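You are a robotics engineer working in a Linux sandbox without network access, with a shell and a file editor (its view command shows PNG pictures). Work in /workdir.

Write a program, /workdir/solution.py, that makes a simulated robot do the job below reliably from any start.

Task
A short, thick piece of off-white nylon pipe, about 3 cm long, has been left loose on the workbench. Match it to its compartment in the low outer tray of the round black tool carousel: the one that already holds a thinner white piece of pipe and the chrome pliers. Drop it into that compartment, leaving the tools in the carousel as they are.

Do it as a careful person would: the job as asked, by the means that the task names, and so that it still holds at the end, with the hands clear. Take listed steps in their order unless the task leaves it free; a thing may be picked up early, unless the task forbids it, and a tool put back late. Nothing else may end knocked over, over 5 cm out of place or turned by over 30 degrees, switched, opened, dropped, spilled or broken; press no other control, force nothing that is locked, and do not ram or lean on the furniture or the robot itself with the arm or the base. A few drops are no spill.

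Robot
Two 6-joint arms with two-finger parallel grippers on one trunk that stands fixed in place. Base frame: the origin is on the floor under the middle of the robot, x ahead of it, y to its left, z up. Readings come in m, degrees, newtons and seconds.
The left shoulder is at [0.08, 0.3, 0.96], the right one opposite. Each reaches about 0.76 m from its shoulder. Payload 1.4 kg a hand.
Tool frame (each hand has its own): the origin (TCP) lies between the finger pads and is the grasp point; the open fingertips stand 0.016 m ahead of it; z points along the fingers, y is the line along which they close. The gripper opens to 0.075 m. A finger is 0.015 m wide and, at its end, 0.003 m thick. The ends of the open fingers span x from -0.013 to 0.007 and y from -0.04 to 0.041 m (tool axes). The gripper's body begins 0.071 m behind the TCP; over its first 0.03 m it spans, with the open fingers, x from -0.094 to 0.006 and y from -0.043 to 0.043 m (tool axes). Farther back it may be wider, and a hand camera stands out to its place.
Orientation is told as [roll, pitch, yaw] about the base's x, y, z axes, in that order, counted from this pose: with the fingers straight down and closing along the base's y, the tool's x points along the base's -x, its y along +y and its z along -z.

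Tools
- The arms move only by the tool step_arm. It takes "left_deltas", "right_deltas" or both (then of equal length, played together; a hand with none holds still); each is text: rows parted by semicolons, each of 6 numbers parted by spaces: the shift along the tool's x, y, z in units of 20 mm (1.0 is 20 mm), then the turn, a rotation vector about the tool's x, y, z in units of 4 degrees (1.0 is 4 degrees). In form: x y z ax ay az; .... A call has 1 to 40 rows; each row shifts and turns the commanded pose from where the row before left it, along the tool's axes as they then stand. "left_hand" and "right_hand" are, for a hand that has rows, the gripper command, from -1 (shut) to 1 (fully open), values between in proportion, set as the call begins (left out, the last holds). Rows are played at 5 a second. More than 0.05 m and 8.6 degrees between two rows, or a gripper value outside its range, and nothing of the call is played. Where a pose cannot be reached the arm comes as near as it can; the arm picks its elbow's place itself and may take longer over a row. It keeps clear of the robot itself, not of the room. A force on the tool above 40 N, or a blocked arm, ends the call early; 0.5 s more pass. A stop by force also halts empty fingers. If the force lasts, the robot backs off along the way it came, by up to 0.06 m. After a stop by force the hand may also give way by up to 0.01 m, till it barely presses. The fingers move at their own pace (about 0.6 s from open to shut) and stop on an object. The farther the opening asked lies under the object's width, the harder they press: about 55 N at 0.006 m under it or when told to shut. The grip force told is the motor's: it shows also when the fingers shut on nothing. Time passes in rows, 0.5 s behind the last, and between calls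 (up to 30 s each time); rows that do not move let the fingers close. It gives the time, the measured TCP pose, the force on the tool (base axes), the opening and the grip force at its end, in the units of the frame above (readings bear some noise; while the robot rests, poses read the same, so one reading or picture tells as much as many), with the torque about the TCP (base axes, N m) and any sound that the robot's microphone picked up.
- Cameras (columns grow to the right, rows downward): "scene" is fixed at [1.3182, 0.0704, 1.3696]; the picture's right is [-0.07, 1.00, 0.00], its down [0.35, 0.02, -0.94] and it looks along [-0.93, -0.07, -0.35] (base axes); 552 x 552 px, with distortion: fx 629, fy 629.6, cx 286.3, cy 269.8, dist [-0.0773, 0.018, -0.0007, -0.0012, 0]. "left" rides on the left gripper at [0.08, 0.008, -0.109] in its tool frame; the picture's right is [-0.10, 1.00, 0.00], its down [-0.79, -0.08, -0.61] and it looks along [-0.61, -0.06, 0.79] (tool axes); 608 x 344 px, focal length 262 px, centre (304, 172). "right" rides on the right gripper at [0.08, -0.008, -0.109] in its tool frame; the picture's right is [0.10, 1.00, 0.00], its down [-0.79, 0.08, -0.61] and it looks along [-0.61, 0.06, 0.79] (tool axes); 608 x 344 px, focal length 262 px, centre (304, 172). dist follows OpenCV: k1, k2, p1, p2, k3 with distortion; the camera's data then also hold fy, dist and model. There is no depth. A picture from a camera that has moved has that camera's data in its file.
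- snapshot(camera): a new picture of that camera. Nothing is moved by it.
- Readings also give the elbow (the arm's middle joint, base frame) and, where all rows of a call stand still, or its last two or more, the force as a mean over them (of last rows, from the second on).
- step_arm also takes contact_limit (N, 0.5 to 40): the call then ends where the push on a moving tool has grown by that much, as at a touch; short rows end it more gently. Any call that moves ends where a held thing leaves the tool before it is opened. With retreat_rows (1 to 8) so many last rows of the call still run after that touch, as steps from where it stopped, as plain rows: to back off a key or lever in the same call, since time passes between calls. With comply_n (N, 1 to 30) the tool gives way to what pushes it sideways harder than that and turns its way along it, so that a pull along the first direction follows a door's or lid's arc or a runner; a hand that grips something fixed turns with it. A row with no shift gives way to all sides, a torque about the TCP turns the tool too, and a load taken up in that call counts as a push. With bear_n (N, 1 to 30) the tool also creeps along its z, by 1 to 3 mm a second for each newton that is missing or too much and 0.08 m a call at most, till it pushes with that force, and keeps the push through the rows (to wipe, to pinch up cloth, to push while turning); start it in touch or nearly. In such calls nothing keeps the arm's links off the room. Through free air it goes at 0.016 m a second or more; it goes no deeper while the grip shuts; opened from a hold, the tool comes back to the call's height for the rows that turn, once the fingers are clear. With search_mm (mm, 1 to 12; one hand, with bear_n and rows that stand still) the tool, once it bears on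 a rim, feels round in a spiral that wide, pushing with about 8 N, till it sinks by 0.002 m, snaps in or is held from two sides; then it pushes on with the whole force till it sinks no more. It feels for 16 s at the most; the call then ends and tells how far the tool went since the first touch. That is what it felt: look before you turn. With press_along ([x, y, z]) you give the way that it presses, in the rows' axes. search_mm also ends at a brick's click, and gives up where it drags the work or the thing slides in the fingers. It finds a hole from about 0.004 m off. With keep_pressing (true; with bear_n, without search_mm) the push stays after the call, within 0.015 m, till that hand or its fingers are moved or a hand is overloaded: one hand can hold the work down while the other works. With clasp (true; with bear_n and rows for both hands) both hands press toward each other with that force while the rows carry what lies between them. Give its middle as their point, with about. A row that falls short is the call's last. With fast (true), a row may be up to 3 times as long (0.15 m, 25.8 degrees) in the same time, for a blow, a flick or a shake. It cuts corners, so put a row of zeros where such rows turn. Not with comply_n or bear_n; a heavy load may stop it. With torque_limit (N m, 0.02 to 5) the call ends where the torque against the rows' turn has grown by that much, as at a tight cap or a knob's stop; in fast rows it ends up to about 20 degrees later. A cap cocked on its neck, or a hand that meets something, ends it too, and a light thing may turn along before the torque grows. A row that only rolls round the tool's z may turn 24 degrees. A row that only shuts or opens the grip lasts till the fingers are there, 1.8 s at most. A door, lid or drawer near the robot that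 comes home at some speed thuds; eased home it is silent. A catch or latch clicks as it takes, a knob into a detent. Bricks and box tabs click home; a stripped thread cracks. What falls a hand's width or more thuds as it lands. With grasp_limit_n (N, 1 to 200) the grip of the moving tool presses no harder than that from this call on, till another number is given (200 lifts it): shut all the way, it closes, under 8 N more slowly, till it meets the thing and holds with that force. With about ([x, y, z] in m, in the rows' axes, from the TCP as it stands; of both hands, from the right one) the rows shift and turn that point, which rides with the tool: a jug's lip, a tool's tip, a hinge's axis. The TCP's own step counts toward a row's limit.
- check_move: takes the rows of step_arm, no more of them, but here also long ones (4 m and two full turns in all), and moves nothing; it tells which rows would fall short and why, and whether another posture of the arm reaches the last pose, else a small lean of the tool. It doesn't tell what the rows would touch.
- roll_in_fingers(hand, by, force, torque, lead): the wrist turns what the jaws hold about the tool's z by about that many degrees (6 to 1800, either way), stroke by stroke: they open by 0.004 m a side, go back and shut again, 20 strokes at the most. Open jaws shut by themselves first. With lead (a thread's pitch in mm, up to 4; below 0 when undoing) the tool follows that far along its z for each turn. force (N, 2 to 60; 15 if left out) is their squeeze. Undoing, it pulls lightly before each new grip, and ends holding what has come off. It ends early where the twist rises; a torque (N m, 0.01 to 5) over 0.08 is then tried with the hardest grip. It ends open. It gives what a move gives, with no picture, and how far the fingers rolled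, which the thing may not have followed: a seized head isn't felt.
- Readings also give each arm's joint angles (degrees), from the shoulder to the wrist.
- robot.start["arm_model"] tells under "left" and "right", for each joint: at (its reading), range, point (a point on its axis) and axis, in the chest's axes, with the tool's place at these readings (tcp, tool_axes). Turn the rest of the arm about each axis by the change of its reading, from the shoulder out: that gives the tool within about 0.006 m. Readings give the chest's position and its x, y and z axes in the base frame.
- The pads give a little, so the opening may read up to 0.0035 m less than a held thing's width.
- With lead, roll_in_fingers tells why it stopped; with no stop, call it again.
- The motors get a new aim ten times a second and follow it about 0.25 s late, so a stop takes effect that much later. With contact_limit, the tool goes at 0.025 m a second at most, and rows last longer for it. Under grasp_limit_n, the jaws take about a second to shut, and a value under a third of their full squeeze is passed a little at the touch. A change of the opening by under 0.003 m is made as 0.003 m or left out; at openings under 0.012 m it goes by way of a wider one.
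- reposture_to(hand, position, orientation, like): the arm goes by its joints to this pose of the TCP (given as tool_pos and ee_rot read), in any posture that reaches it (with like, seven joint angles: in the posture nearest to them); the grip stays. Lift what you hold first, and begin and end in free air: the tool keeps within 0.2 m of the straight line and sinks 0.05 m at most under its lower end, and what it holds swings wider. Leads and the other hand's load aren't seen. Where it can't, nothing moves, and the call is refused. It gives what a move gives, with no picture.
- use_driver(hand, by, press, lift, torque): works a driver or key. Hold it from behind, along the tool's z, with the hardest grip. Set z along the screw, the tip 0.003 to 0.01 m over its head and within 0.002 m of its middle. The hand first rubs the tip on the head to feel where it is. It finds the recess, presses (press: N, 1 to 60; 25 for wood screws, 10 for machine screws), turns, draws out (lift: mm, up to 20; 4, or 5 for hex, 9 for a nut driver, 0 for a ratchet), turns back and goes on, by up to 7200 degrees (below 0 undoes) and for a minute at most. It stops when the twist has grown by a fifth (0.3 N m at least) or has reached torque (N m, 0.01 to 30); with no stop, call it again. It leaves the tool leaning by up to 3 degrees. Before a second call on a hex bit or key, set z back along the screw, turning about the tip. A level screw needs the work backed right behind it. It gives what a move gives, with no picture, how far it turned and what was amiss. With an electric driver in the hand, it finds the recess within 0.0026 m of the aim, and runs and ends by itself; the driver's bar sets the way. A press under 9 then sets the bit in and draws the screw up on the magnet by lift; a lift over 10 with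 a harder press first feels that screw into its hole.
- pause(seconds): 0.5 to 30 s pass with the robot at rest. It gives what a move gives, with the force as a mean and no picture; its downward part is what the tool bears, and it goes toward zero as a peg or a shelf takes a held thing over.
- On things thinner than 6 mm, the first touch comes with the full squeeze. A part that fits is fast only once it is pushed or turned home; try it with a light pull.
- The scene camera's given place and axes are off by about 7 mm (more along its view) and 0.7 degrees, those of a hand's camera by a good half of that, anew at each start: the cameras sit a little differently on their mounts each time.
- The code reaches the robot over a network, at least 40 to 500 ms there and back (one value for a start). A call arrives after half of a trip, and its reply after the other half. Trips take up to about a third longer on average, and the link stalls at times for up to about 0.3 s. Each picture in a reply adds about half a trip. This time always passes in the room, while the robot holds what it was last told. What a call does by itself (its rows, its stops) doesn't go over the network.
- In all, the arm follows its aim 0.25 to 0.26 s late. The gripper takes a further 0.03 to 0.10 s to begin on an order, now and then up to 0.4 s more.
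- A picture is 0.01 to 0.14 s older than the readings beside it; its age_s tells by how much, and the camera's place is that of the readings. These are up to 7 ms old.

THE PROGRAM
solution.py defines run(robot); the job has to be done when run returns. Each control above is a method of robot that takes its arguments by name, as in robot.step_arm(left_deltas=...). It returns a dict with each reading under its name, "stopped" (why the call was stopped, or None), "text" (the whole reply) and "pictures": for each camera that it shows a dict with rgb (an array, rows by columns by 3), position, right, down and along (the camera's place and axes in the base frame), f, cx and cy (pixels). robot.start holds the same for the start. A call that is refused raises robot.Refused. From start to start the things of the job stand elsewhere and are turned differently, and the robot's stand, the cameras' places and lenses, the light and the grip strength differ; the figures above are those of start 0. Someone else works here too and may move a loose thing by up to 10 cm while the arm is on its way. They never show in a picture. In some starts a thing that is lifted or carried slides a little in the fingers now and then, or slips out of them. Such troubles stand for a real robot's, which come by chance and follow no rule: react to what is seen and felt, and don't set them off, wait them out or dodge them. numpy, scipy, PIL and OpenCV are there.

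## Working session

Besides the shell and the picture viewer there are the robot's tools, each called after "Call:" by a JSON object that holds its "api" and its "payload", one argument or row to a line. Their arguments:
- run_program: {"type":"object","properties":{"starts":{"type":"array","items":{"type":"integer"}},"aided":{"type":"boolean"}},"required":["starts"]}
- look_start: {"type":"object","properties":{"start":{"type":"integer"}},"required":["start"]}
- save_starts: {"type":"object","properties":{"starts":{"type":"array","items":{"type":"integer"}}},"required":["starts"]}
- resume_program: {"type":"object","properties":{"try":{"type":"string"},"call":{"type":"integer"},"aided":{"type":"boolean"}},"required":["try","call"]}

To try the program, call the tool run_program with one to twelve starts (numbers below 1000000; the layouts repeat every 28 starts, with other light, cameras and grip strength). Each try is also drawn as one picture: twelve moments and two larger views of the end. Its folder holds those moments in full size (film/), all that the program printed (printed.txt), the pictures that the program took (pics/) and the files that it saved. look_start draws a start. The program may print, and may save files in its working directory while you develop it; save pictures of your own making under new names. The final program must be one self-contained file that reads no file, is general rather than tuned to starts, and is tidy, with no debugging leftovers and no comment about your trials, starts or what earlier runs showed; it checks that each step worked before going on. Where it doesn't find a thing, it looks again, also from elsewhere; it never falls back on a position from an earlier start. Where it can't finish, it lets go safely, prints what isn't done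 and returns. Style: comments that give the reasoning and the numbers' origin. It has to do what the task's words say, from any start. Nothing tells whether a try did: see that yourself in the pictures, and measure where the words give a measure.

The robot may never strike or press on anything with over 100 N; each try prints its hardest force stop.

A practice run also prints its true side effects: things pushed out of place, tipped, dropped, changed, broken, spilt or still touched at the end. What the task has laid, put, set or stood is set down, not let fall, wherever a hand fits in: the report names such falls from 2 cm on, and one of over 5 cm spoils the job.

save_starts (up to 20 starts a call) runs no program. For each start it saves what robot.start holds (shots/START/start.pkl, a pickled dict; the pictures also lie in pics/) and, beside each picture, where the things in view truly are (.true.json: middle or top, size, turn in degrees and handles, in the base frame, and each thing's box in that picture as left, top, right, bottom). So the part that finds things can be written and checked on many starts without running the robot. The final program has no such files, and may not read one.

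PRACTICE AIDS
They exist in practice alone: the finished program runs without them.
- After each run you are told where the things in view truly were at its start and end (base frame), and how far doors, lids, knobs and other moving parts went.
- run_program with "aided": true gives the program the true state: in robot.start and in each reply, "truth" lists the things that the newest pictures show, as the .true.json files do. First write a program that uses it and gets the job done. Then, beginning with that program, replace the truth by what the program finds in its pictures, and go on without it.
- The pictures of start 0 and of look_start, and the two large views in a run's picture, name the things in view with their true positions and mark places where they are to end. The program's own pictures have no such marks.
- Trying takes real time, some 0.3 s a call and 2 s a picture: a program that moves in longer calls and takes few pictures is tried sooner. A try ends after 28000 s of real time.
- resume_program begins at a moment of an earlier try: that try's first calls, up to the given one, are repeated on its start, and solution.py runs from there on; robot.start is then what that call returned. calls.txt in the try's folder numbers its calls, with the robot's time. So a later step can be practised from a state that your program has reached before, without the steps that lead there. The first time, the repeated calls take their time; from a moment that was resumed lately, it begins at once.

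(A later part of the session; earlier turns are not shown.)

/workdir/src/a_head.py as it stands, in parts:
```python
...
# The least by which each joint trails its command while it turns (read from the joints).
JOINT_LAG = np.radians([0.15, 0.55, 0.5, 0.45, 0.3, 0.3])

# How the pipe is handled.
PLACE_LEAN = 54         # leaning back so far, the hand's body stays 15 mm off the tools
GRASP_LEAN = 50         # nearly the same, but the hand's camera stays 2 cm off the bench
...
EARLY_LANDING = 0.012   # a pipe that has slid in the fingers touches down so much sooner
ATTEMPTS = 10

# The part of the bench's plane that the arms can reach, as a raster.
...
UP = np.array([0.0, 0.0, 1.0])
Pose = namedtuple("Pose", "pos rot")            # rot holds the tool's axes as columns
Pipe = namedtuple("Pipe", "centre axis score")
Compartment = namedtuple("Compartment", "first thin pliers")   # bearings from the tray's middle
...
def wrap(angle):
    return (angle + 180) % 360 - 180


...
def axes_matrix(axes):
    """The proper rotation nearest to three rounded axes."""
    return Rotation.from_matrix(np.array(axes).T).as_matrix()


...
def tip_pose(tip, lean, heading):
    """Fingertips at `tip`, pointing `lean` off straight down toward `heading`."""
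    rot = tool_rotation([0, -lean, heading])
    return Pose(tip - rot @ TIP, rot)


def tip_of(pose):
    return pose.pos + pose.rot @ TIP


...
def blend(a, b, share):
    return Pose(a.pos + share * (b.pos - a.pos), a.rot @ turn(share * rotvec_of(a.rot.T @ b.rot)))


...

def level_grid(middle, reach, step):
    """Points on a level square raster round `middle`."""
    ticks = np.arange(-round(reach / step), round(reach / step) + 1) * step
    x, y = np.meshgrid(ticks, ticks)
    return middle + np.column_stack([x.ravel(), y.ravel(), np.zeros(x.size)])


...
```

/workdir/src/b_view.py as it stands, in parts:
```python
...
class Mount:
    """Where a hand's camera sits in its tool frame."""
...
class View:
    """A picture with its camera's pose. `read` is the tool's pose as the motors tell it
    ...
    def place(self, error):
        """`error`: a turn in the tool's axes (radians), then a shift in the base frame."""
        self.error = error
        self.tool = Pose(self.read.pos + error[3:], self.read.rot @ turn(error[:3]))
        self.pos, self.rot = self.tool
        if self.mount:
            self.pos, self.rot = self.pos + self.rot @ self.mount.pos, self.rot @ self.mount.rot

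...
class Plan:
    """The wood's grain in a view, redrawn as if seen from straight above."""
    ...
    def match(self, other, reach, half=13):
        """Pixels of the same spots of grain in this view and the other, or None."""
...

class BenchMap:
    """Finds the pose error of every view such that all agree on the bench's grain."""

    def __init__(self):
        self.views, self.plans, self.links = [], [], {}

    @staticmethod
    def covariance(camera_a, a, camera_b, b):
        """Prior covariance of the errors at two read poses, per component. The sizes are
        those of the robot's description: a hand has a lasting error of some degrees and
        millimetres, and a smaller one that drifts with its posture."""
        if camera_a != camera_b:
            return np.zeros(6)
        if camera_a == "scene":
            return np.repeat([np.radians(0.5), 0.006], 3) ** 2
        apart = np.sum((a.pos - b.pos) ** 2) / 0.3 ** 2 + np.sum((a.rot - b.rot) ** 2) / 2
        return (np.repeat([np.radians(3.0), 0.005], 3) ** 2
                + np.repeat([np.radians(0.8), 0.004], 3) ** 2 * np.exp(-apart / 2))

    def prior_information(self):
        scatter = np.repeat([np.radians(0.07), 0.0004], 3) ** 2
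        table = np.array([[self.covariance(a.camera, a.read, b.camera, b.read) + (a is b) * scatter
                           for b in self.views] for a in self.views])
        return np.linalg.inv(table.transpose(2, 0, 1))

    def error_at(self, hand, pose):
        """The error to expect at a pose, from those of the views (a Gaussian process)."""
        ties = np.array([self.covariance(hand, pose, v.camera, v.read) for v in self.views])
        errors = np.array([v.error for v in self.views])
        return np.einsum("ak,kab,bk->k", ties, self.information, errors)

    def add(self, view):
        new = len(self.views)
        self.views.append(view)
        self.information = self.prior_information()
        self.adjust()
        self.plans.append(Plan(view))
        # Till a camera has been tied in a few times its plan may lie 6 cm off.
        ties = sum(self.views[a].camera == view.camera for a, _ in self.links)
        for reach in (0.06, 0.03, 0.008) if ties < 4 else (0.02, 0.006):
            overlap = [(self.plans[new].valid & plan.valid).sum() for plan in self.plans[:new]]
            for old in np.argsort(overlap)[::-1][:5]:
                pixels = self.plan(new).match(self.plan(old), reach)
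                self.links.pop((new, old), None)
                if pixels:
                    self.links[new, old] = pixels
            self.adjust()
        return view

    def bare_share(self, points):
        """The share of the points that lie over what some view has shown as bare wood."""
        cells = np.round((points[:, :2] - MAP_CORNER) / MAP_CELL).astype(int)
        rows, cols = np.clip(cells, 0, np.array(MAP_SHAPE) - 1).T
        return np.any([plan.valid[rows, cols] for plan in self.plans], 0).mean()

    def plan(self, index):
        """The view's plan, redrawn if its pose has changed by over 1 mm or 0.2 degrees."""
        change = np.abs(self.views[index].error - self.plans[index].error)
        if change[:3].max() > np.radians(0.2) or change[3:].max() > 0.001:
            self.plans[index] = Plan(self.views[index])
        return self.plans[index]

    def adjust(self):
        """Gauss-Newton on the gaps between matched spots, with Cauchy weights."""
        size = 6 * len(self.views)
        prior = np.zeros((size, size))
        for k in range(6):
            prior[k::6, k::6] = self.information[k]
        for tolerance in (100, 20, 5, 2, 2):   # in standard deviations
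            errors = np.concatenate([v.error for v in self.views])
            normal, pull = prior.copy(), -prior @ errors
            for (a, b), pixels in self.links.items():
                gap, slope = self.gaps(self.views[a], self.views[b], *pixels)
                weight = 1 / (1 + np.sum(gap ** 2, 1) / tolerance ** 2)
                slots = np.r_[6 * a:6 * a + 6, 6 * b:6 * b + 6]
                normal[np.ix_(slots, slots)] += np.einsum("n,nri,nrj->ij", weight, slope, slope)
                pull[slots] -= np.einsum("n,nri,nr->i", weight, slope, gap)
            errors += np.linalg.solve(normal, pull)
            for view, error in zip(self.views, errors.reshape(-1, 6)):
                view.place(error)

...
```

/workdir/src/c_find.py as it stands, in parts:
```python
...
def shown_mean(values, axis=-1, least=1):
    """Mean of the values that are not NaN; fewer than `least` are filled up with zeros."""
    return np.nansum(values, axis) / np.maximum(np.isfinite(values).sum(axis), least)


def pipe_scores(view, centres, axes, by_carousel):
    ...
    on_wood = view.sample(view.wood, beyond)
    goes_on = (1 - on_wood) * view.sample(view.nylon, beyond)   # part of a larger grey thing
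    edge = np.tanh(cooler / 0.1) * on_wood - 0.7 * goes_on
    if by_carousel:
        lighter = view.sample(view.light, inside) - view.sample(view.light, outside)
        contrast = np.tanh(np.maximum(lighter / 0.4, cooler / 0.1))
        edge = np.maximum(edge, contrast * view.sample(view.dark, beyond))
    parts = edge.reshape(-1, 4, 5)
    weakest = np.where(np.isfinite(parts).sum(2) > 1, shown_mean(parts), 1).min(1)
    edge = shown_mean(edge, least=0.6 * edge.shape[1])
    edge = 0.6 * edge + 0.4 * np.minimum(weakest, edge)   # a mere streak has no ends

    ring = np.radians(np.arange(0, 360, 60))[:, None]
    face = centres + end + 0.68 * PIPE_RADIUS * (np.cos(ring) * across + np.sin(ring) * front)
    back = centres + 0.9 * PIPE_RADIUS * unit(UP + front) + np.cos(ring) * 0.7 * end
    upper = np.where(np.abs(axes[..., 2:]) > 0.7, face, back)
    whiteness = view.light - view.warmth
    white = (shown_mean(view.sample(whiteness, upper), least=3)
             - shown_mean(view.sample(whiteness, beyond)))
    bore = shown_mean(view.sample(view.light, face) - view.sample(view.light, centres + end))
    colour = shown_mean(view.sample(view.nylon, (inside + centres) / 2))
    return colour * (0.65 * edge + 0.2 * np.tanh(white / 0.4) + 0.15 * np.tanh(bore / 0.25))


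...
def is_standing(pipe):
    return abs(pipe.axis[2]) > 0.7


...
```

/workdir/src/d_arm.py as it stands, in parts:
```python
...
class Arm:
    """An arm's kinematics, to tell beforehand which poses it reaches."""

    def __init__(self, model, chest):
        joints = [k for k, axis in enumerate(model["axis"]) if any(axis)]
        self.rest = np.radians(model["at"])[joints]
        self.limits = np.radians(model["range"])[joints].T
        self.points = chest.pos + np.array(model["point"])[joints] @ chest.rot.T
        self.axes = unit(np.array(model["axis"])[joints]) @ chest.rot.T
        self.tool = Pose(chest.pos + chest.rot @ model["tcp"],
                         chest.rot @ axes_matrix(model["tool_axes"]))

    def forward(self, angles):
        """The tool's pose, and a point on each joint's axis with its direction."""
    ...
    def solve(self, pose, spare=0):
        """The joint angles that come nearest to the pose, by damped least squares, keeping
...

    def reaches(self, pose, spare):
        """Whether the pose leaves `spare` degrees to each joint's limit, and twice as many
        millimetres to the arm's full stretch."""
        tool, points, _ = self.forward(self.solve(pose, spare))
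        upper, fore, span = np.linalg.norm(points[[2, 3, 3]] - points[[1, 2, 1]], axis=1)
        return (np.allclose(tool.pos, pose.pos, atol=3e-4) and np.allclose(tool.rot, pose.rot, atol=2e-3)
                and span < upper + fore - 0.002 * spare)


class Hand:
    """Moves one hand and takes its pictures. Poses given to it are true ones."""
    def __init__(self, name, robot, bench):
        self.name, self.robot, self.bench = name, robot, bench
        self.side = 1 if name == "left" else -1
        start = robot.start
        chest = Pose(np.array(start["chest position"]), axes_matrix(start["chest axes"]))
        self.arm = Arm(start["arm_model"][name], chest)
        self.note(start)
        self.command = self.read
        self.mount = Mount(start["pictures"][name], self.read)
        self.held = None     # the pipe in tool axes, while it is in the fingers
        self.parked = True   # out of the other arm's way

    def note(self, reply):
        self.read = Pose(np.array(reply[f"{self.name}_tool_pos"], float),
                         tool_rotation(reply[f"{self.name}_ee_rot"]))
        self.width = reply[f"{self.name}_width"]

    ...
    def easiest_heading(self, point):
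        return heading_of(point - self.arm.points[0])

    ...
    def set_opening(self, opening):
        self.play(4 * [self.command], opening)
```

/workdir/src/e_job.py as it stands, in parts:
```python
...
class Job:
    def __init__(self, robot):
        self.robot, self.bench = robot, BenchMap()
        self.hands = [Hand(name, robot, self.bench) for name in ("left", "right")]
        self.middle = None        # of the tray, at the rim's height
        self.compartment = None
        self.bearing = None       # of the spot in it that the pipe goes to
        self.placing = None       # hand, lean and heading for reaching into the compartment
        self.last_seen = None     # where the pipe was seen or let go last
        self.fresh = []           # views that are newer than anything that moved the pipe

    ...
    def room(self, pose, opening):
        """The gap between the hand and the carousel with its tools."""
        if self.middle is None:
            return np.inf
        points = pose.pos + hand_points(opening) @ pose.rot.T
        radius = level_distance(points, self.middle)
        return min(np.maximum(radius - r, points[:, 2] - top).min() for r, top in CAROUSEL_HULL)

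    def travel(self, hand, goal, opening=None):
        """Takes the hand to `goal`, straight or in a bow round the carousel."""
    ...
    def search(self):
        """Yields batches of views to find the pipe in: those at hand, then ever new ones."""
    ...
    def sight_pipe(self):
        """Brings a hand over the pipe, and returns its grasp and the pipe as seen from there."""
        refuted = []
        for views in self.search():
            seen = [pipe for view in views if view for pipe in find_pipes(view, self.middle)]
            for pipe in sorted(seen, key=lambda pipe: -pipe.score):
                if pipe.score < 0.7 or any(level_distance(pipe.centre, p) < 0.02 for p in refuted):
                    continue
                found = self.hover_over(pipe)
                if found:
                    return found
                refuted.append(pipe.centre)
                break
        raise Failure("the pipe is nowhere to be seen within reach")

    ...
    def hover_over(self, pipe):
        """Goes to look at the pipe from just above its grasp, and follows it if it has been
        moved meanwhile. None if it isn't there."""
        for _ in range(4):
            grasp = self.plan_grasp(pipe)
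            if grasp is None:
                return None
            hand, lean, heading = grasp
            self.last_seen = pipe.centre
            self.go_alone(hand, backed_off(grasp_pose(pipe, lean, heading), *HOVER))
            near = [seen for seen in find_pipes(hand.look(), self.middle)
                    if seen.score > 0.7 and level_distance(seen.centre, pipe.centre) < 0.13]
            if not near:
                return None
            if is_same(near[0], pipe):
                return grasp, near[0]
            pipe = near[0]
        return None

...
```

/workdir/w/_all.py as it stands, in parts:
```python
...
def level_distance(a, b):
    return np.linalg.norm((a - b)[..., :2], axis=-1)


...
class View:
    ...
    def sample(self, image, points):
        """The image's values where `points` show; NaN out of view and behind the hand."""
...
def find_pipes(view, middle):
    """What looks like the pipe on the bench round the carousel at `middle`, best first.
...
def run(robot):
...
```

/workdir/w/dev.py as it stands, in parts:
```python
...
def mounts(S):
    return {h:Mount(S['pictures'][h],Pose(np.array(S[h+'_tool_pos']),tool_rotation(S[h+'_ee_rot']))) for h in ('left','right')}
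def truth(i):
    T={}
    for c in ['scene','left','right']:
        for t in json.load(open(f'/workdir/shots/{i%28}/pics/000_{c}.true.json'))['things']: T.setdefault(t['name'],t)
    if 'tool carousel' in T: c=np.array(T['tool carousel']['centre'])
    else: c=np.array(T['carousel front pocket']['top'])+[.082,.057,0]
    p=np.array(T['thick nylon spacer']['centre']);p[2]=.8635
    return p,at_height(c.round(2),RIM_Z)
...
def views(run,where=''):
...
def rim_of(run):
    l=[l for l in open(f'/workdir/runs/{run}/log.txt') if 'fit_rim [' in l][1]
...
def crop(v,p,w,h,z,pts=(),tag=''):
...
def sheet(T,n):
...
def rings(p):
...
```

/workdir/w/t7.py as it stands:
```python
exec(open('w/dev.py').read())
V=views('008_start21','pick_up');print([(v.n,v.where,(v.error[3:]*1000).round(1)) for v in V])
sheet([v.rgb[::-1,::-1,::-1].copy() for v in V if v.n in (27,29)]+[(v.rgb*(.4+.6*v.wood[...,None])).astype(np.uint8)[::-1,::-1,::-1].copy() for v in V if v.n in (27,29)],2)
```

```bash
cd /workdir && python - <<'E'
import re
def sub(f,a,b):
    s=open(f).read(); assert s.count(a)==1,(f,a,s.count(a)); open(f,'w').write(s.replace(a,b))
f='src/b_view.py'
s=open(f).read()
a=s.index('class BenchMap:'); b=s.index('    def bare_share')
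new='''class BenchMap:
    """Finds the pose error of every view such that all agree on the bench's grain."""

    def __init__(self, arms):
        self.arms, self.views, self.stances, self.plans, self.links = arms, [], [], [], {}
        self.information = None   # inverse of the prior covariance of all views' errors

    def stance(self, camera, read):
        arm = self.arms.get(camera)
        return Stance(camera, read, arm and arm.error_slopes(read) * JOINT_OFFSET)

    @staticmethod
    def covariance(a, b):
        """Prior covariance of the errors at two stances. A hand's error comes from offsets
        in its joints, from its camera's seat, and from a rest that drifts with its posture."""
        if a.camera != b.camera:
            return np.zeros((6, 6))
        if a.camera == "scene":
            return spread(0.5, 0.006)
        apart = (np.sum((a.read.pos - b.read.pos) ** 2) / 0.3 ** 2
                 + np.sum((a.read.rot - b.read.rot) ** 2) / 2)
        return a.slopes @ b.slopes.T + spread(0.5, 0.004) + spread(0.5, 0.003) * np.exp(-apart / 2)

    def error_at(self, hand, read):
        """The error to expect at a pose, from those of the views (a Gaussian process)."""
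        here = self.stance(hand, read)
        ties = np.hstack([self.covariance(here, stance) for stance in self.stances])
        return ties @ (self.information @ np.concatenate([v.error for v in self.views]))

    def add(self, view):
        self.views.append(view)
        self.stances.append(self.stance(view.camera, view.read))
        self.information = np.linalg.inv(np.block(
            [[self.covariance(a, b) + (a is b) * spread(0.07, 0.0005) for b in self.stances]
             for a in self.stances]))
        self.adjust()
        self.plans.append(Plan(view))
        # Till a camera has been tied in a few times its plan may lie 6 cm off.
        ties = sum(self.views[a].camera == view.camera for a, _ in self.links)
        for reach in (0.06, 0.03, 0.008) if ties < 4 else (0.02, 0.006):
            expected = view.error
            for lift in (0, -0.007, 0.007):   # at a slant, grain matches only at the right height
                view.place(expected + np.r_[0, 0, 0, lift * UP])
                if self.link_newest(reach):
                    break
            self.adjust()
        return view

    def link_newest(self, reach):
        """Matches the newest view with the five that overlap it most; tells if any fitted."""
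        new = len(self.views) - 1
        self.links = {pair: pixels for pair, pixels in self.links.items() if new not in pair}
        overlap = [(self.plan(new).valid & plan.valid).sum() for plan in self.plans[:new]]
        for old in np.argsort(overlap)[::-1][:5]:
            pixels = self.plan(new).match(self.plan(old), reach)
            if pixels:
                self.links[new, old] = pixels
        return any(new in pair for pair in self.links)

'''
s=s[:a]+new+s[b:]
open(f,'w').write(s)
sub(f,'''        size = 6 * len(self.views)
        prior = np.zeros((size, size))
        for k in range(6):
            prior[k::6, k::6] = self.information[k]
''','')
sub(f,'normal, pull = prior.copy(), -prior @ errors','normal, pull = self.information.copy(), -self.information @ errors')
f='src/a_head.py'
sub(f,'''JOINT_LAG = np.radians([0.15, 0.55, 0.5, 0.45, 0.3, 0.3])
''','''JOINT_LAG = np.radians([0.15, 0.55, 0.5, 0.45, 0.3, 0.3])
# How far a joint may lie off its reading; the hand's 2 to 6 degrees arise in the wrist.
JOINT_OFFSET = np.radians([0.4, 0.4, 0.4, 2.5, 2.5, 3.0])
''')
sub(f,'''Pipe = namedtuple(''','''Stance = namedtuple("Stance", "camera read slopes")   # what a view's pose error depends on
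Pipe = namedtuple(''')
sub(f,'''def level_grid(''','''def spread(degrees, metres):
    """Covariance of a pose error with these standard deviations."""
    return np.diag(3 * [np.radians(degrees) ** 2] + 3 * [metres ** 2])


def level_grid(''')
f='src/d_arm.py'
sub(f,'''    def reaches(self, pose, spare):
''','''    def error_slopes(self, pose):
        """The tool's turn (in its own axes) and shift by an offset in each joint. The shift
        counts from the rest pose, where the read place is good to a few millimetres."""
        tool, points, axes = self.forward(self.solve(pose))
        shifts = np.cross(axes, tool.pos - points) - np.cross(self.axes, self.tool.pos - self.points)
        return np.hstack([axes @ tool.rot, shifts]).T

    def reaches(self, pose, spare):
''')
sub(f,'''        start = robot.start
        chest = Pose(np.array(start["chest position"]), axes_matrix(start["chest axes"]))
        self.arm = Arm(start["arm_model"][name], chest)
        self.note(start)
        self.command = self.read
        self.mount = Mount(start["pictures"][name], self.read)
''','''        self.arm = bench.arms[name]
        self.note(robot.start)
        self.command = self.read
        self.mount = Mount(robot.start["pictures"][name], self.read)
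''')
sub(f,'''    def __init__(self, model, chest):
''','''    def __init__(self, name, start):
        model = start["arm_model"][name]
        chest = Pose(np.array(start["chest position"]), axes_matrix(start["chest axes"]))
''')
f='src/e_job.py'
sub(f,'''        self.robot, self.bench = robot, BenchMap()
        self.hands = [Hand(name, robot, self.bench) for name in ("left", "right")]
''','''        arms = {name: Arm(name, robot.start) for name in ("left", "right")}
        self.robot, self.bench = robot, BenchMap(arms)
        self.hands = [Hand(name, robot, self.bench) for name in arms]
''')
E
cat >> w/dev.py <<'E'
def replay(run,upto=999,verbose=True):
    L=pickle.load(open(f'/workdir/runs/{run}/log.pkl','rb'));S=L[0][2];M=mounts(S);W={}
    B=BenchMap({h:Arm(h,S) for h in M})
    f=lambda e:np.r_[np.degrees(e[:3]),e[3:]*1000].round(1)
    for n,(name,k,r,w) in enumerate(L[:upto]):
        for h in M:
            if h+'_width' in r: W[h]=r[h+'_width']
        for h in r.get('errs',{}):
            v=View(h,r['pictures'][h],M.get(h),W.get(h));v.n=n;v.where=w
            v.pred=B.error_at(h,v.read) if B.views else np.zeros(6)
            B.add(v);v.nl=[len(p[0]) for (a,b),p in B.links.items() if a==len(B.views)-1];v.first=v.error.copy()
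            if verbose: print(n,h,w[-20:],f(v.error),'innov',f(v.error-v.pred),v.nl)
    return B
E
cat > w/q.py <<'E'
exec(open('w/dev.py').read())
S=pickle.load(open('runs/009_start11/log.pkl','rb'))[0][2]
print(S['arm_model']['right']['at'],S['arm_model']['right']['tcp'])
B=replay('009_start11',41)
t=time.time();[B.error_at('right',B.views[5].read) for _ in range(100)];print(time.time()-t)
v=[v for v in B.views if v.n==16][0];print(find_pipes(v,rim_of('009_start11'))[:2])
B=replay('008_start21')
E
python w/q.py; nproc
```

```text
[-0.33, 26.81, 0.0, 93.63, 59.48, 89.67, -0.36] [0.397, -0.3012, -0.0772]
0 scene  [0. 0. 0. 0. 0. 0.] innov [0. 0. 0. 0. 0. 0.] []
0 left  [ 0.8 -0.2  1.8 -1.9 -1.4 -2.5] innov [ 0.8 -0.2  1.8 -1.9 -1.4 -2.5] [8]
0 right  [-1.1  4.8 -0.1  1.8 -2.1  2. ] innov [-1.1  4.8 -0.1  1.8 -2.1  2. ] [18]
2 left raise_hands [-0.4 -0.8  2.  -3.9 -0.5  2.5] innov [-0.7 -0.1 -0.2 -1.3  1.4  3.6] [36, 7]
4 right raise_hands [-0.9  5.5  0.   0.1 -3.5 -3.3] innov [ 0.   0.7  0.1 -1.9 -0.2 -0.8] [30, 18]
7 left cate_carousel/survey [-1.2 -0.5  2.2 -1.9 -1.2  3. ] innov [-0.5  0.1  0.2  1.2 -0.5  0.2] [19, 28, 15, 15, 12]
8 right cate_carousel/survey [-2.1  5.   0.9 -0.7 -6.2 -8.8] innov [ 0.2 -0.   0.   0.5 -0.3  0.1] [32, 40, 40, 18, 21]
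9 scene _carousel/scene_view [0.1 0.6 0.9 1.1 4.1 7.1] innov [ 0.   0.   0.   0.  -0.3 -0.1] [7, 7, 28, 32, 16]
12 right look_at [-2.2  5.   0.8 -0.8 -8.7 -9.9] innov [ 0.   0.  -0.  -0.4 -0.4 -0. ] [26, 20, 8, 8, 14]
14 right look_at [  0.7   5.4  -1.   -0.  -12.1  -9.6] innov [ 0.3 -0.3 -0.3  0.   0.3  0.1] [12, 13, 10, 10]
16 right pick_up/hover_over [ -0.8   5.6  -0.    6.7 -14.6 -19.6] innov [-0.   0.3  0.1 -0.  -2.1 -1.4] [35, 27, 26, 12, 12]
18 right ck_up/search/look_at [ -0.5   5.4   0.1   1.8 -16.9  -6.5] innov [ 0.1  0.  -0.  -0.   0.1 -0.3] [9, 20, 19, 20, 30]
21 left ick_up/search/survey [-1.1 -0.5  2.2 -1.3 -0.7  3. ] innov [-0.1  0.  -0.   0.1  0.1  0. ] [40, 22, 21, 26, 31]
22 right ick_up/search/survey [-2.3  5.   0.5 -0.5 -4.6 -8.9] innov [-0.1 -0.  -0.3 -0.2  1.7  0.3] [40, 31, 34, 40, 40]
25 right ck_up/search/look_at [  1.8   4.9  -1.    0.8 -14.9  -7.6] innov [-0.1 -0.1 -0.   0.1 -0.7  0.5] [40, 40, 33, 31, 30]
28 left ck_up/search/look_at [-1.  -0.5  2.3  0.6 -1.2  2.1] innov [-0.5  0.3  0.3  1.2  0.7 -1.7] [19, 7, 13, 13, 7]
31 right ck_up/search/look_at [-1.7  5.2  0.5 -0.1 -5.8 -9.3] innov [ 0.  -0.1  0.   0.1  0.   1. ] [40, 40, 40, 30, 34]
34 left pick_up/hover_over [-1.2  0.4  2.5  0.6  1.3  2.2] innov [ 0.2  0.5 -0.1 -0.6  1.5 -0.5] [7, 7, 6, 6]
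36 left ck_up/search/look_at [-1.2 -0.   2.3  0.2  0.7  2.5] innov [-0. -0. -0. -0.  0.  0.] []
39 right ck_up/search/look_at [ -3.7   3.9   1.8  -2.   -1.1 -10.5] innov [-0.   0.1  0.  -2.2  0.1 -1.8] [28, 27, 23, 35, 18]
40 scene up/search/scene_view [0.1 0.7 0.9 1.9 3.1 7.5] innov [-0.   0.   0.  -0.1 -0.1  0.2] [10, 7, 17]
0.41635847091674805
[Pipe(centre=array([ 0.461, -0.023,  0.864]), axis=array([0., 0., 1.]), score=np.float64(0.9485873788390681)), Pipe(centre=array([ 0.461, -0.023,  0.864]), axis=array([0., 0., 1.]), score=np.float64(0.9482101564046885))]
0 scene  [0. 0. 0. 0. 0. 0.] innov [0. 0. 0. 0. 0. 0.] []
0 left  [ 3.4  1.7  2.7  1.  -0.8  2.9] innov [ 3.4  1.7  2.7  1.  -0.8  2.9] [20]
0 right  [-0.1 -3.3  3.5 -0.6 -1.3  1.4] innov [-0.1 -3.3  3.5 -0.6 -1.3  1.4] [21]
2 left raise_hands [3.1 2.2 2.8 1.2 1.9 0.1] innov [-0.2  0.3  0.  -0.4  2.  -1.1] [17, 19]
4 right raise_hands [-0.  -3.2  3.8 -2.3 -2.3  3.1] innov [-0.   0.   0.1 -0.6 -1.2  0.3] [24, 19]
7 left cate_carousel/survey [ 3.4  1.2  2.6  0.7  3.4 -1.5] innov [-0.1 -0.   0.1  0.1  0.4  0.5] [14, 18, 14, 18, 10]
8 right cate_carousel/survey [ 1.2 -2.8  3.4 -4.1 -0.7  6.3] innov [ 0.2  0.2 -0.2 -0.2  0.2  0.5] [29, 40, 35, 26, 19]
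9 scene _carousel/scene_view [ 0.1  0.1 -0.1 -0.6  1.6  1.7] innov [-0.  -0.   0.  -0.2  0.2  0.1] [30, 7, 10, 15, 26]
12 right look_at [ 1.4 -2.4  3.1 -4.9 -0.3  5.8] innov [ 0.1  0.3 -0.1 -0.  -1.4 -2.4] [20, 11, 32]
14 right look_at [-0.2 -2.5  3.6 -4.7  4.3  4.6] innov [ 0.   0.2 -0.3 -0.2  1.8 -1.7] [6, 6, 14, 14, 13]
17 left pick_up/hover_over [ 2.9  2.3  3.5  3.3  6.3 -8.6] innov [-0.1  0.2  0.7  1.2  2.1 -3.1] [10, 15, 18, 19, 6]
19 left pick_up [ 2.9  2.4  3.6  2.9  7.6 -8.6] innov [ 0.   0.1  0.  -0.5  1.   0.1] [6, 6]
23 left ck_up/search/look_at [ 2.8  2.4  3.1  3.2  5.3 -3.9] innov [-0.2  0.   0.   1.7 -0.9  0.2] [19, 29, 7]
25 left pick_up/hover_over [ 3.4  0.5  2.5  3.1  5.1 -4.7] innov [ 0. -0.  0. -0.  0.  0.] []
27 left pick_up/hover_over [ 3.1  1.9  3.1  3.4  5.8 -7.6] innov [ 0. -0.  0. -0.  0.  0.] []
29 left pick_up [ 3.1  2.   3.2  3.4  6.6 -7.9] innov [-0.  0. -0.  0. -0. -0.] []
55 left ck_up/search/look_at [ 2.6  2.5  3.2  3.4  8.2 -3.3] innov [-0.2  0.3  0.   0.4  0.4 -1.7] [35, 37, 11, 12, 26]
58 right pick_up/hover_over [ 0.8 -2.4  3.1 -8.   3.   7.2] innov [ 0.1  0.3 -0.2 -0.6 -1.7 -1.2] [32, 26, 26, 24, 22]
60 right pick_up [ 0.8 -2.4  2.9 -8.5  3.5  7. ] innov [-0.   0.  -0.2 -0.8  0.6 -0.1] [29, 29, 20, 17, 16]
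67 right deliver [ 1.2 -2.4  2.5 -6.6 -1.6  8.6] innov [-0.1 -0.  -0.1 -0.3 -0.7  0.2] [19, 19, 13, 14, 11]
74 right is_delivered/look_at [ 1.3 -2.5  3.1 -4.   1.1  5.3] innov [-0.1 -0.  -0.   0.2  0.5  0.4] [22, 12, 12, 24, 13]
2
```

```bash
cd /workdir && cat > w/fp.py <<'E'
exec(open('w/dev.py').read())
from multiprocessing import Pool
cv2.setNumThreads(1)
def one(run):
    out=[];mid=rim_of(run);last=None
    for v in views(run):
        if v.truth: last=np.array(v.truth['centre'])
        if 'deliver' in v.where and 'look_at' not in v.where or last is None: continue
        P=find_pipes(v,mid)
        t=[p.score for p in P if level_distance(p.centre,last)<.02]
        vis=np.isfinite(v.sample(v.light,last[None]))[0] and level_distance(last,mid)>.125
        F=[p for p in P if level_distance(p.centre,last)>.05]
        if v.n==0: continue
        if vis and v.camera!='scene': out.append(('T',max(t or [0]),crop(v,last,60,60,2,tag='%s %d %.2f'%(run[9:],v.n,max(t or [0]))),run,v.n,last))
        if F and F[0].score>.62: p=F[0];out.append(('F',p.score,crop(v,p.centre,60,60,2,rings(p),'%s %d %.2f'%(run[9:],v.n,p.score)),run,v.n,p.centre))
    return out
runs=[d.split('/')[1] for g in sys.argv[1:] for d in sorted(glob.glob(f'runs/{g}*'))]
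R=sum(Pool(2).map(one,runs),[])
F=sorted([r for r in R if r[0]=='F'],key=lambda r:-r[1]);T=sorted([r for r in R if r[0]=='T'],key=lambda r:r[1])
print(len(T),np.percentile([r[1] for r in T],[5,10,25,50]),len(F))
for r in F[:12]: print(r[3:],round(r[1],2))
sheet([r[2] for r in F[:30]]+[r[2] for r in T[:40]],10)
E
time python w/fp.py 007 008 009
```

```text
164 [0.789 0.827 0.89  0.934] 80
('008_start20', 25, array([ 0.699, -0.243,  0.858])) 0.93
('007_start26', 12, array([ 0.676, -0.364,  0.858])) 0.91
('008_start22', 50, array([0.622, 0.132, 0.858])) 0.88
('008_start2', 34, array([ 0.722, -0.36 ,  0.858])) 0.87
('009_start11', 12, array([ 0.671, -0.36 ,  0.858])) 0.86
('007_start26', 32, array([0.619, 0.025, 0.858])) 0.85
('007_start0', 4, array([ 0.803, -0.649,  0.858])) 0.84
('007_start25', 12, array([0.616, 0.072, 0.858])) 0.84
('008_start19', 12, array([0.616, 0.076, 0.858])) 0.82
('009_start10', 12, array([ 0.673, -0.362,  0.858])) 0.82
('007_start25', 53, array([0.616, 0.077, 0.858])) 0.82
('008_start20', 4, array([ 0.739, -0.596,  0.858])) 0.81
real	2m56.898s
user	5m35.438s
sys	0m2.286s
```

View /workdir/w/z.png

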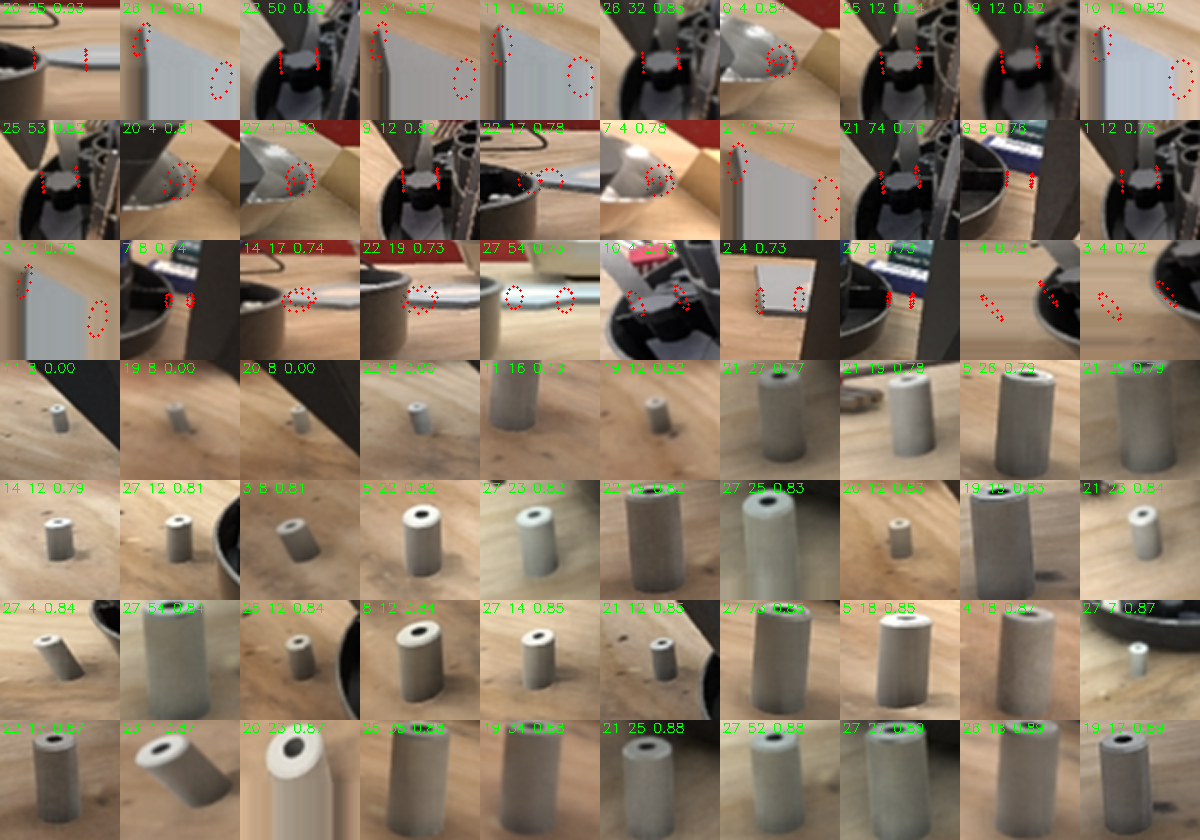

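```bash
cd /workdir && cat > w/ed.py <<'E'
def sub(f,a,b):
    f={'a':'src/a_head.py','b':'src/b_view.py','c':'src/c_find.py','d':'src/d_arm.py','e':'src/e_job.py'}.get(f,f)
    s=open(f).read(); assert s.count(a)==1,(f,a,s.count(a)); open(f,'w').write(s.replace(a,b))
E
python - <<'E'
exec(open('w/ed.py').read())
sub('c','''    weakest = np.where(np.isfinite(parts).sum(2) > 1, shown_mean(parts), 1).min(1)
''','''    # A standing pipe is known by its top; a lying one has to show all four parts.
    standing = np.abs(axes[..., 2]) > 0.7
    weakest = np.where(np.isfinite(parts).sum(2) > 1, shown_mean(parts), standing).min(1)
''')
sub('c','upper = np.where(np.abs(axes[..., 2:]) > 0.7, face, back)','upper = np.where(standing[..., None], face, back)')
sub('e','''        refuted = []
        for views in self.search():
            seen = [pipe for view in views if view for pipe in find_pipes(view, self.middle)]
            for pipe in sorted(seen, key=lambda pipe: -pipe.score):
                if pipe.score < 0.7 or any(level_distance(pipe.centre, p) < 0.02 for p in refuted):
                    continue
                found = self.hover_over(pipe)
                if found:
                    return found
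                refuted.append(pipe.centre)
                break
''','''        in_vain = []

        def promise(pipe):
            """Other things pass more easily for a lying pipe than for a standing one."""
            visits = sum(level_distance(pipe.centre, place) < 0.02 for place in in_vain)
            return pipe.score - 0.15 * visits + 0.1 * is_standing(pipe)

        for views in self.search():
            seen = [pipe for view in views if view for pipe in find_pipes(view, self.middle)
                    if min(pipe.score, promise(pipe)) > LIKENESS]
            if seen:
                pipe = max(seen, key=promise)
                found = self.hover_over(pipe)
                if found:
                    return found
                in_vain.append(pipe.centre)
''')
sub('e','if seen.score > 0.7 and','if seen.score > LIKENESS and')
sub('a','''ATTEMPTS = 10
''','''LIKENESS = 0.7          # the pipe fits its model by 0.75 or more, other things seldom by 0.7
ATTEMPTS = 10
''')
E
cat > w/fault.py <<'E'


# ---- fault injection (practice only)
_run2 = run
def run(robot):
    t=[t for t in robot.start['truth'] if t.get('name')=='thick nylon spacer']
    rng=np.random.default_rng(int(robot.start['pictures']['scene']['rgb'].sum()))
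    st={'done':False}
    def drop(hand):
        hand.held=None; hand.set_opening(0.035); hand.held=Pipe(np.zeros(3),UP,1); st['done']=True; hand.set_opening(0)
    pick0=Job.pick_up
    def pick(self):
        hand,lean=pick0(self)
        if not st['done'] and FAULT=='topple':
            p=hand.pose; tip=tip_of(p); h=hand.easiest_heading(tip)
            for _ in range(50):
                g=tip_pose(tip+0.004*UP,lean-42,h+rng.uniform(-80,80))
                if self.room(g,0.04)>0.02 and hand.reaches(g): self.travel(hand,g); break
            drop(hand)
        return hand,lean
    Job.pick_up=pick
    creep0=Hand.creep
    def creep(self,pose,*a,**k):
        if self.held and not st['done'] and FAULT=='rim' and 'deliver' in [f.name for f in _tb.extract_stack()]:
            st['n']=st.get('n',0)+1
            if st['n']==2:
                s=rng.uniform(0.2,1); print('drop at share',round(s,2))
                creep0(self,blend(self.pose,pose,s),*a,**k); drop(self)
        return creep0(self,pose,*a,**k)
    Hand.creep=creep
    _run2(robot)
E
cat > w/build.sh <<'E'
cd /workdir; cat src/*.py > solution.py; if [ "$1" = dev ]; then cat w/wrap.py >> solution.py; fi; if [ -n "$2" ]; then cat w/fault.py >> solution.py; echo "FAULT='$2'" >> solution.py; fi; python -m py_compile solution.py && wc -l solution.py
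E
sh w/build.sh dev
```

```text
1299 solution.py
```

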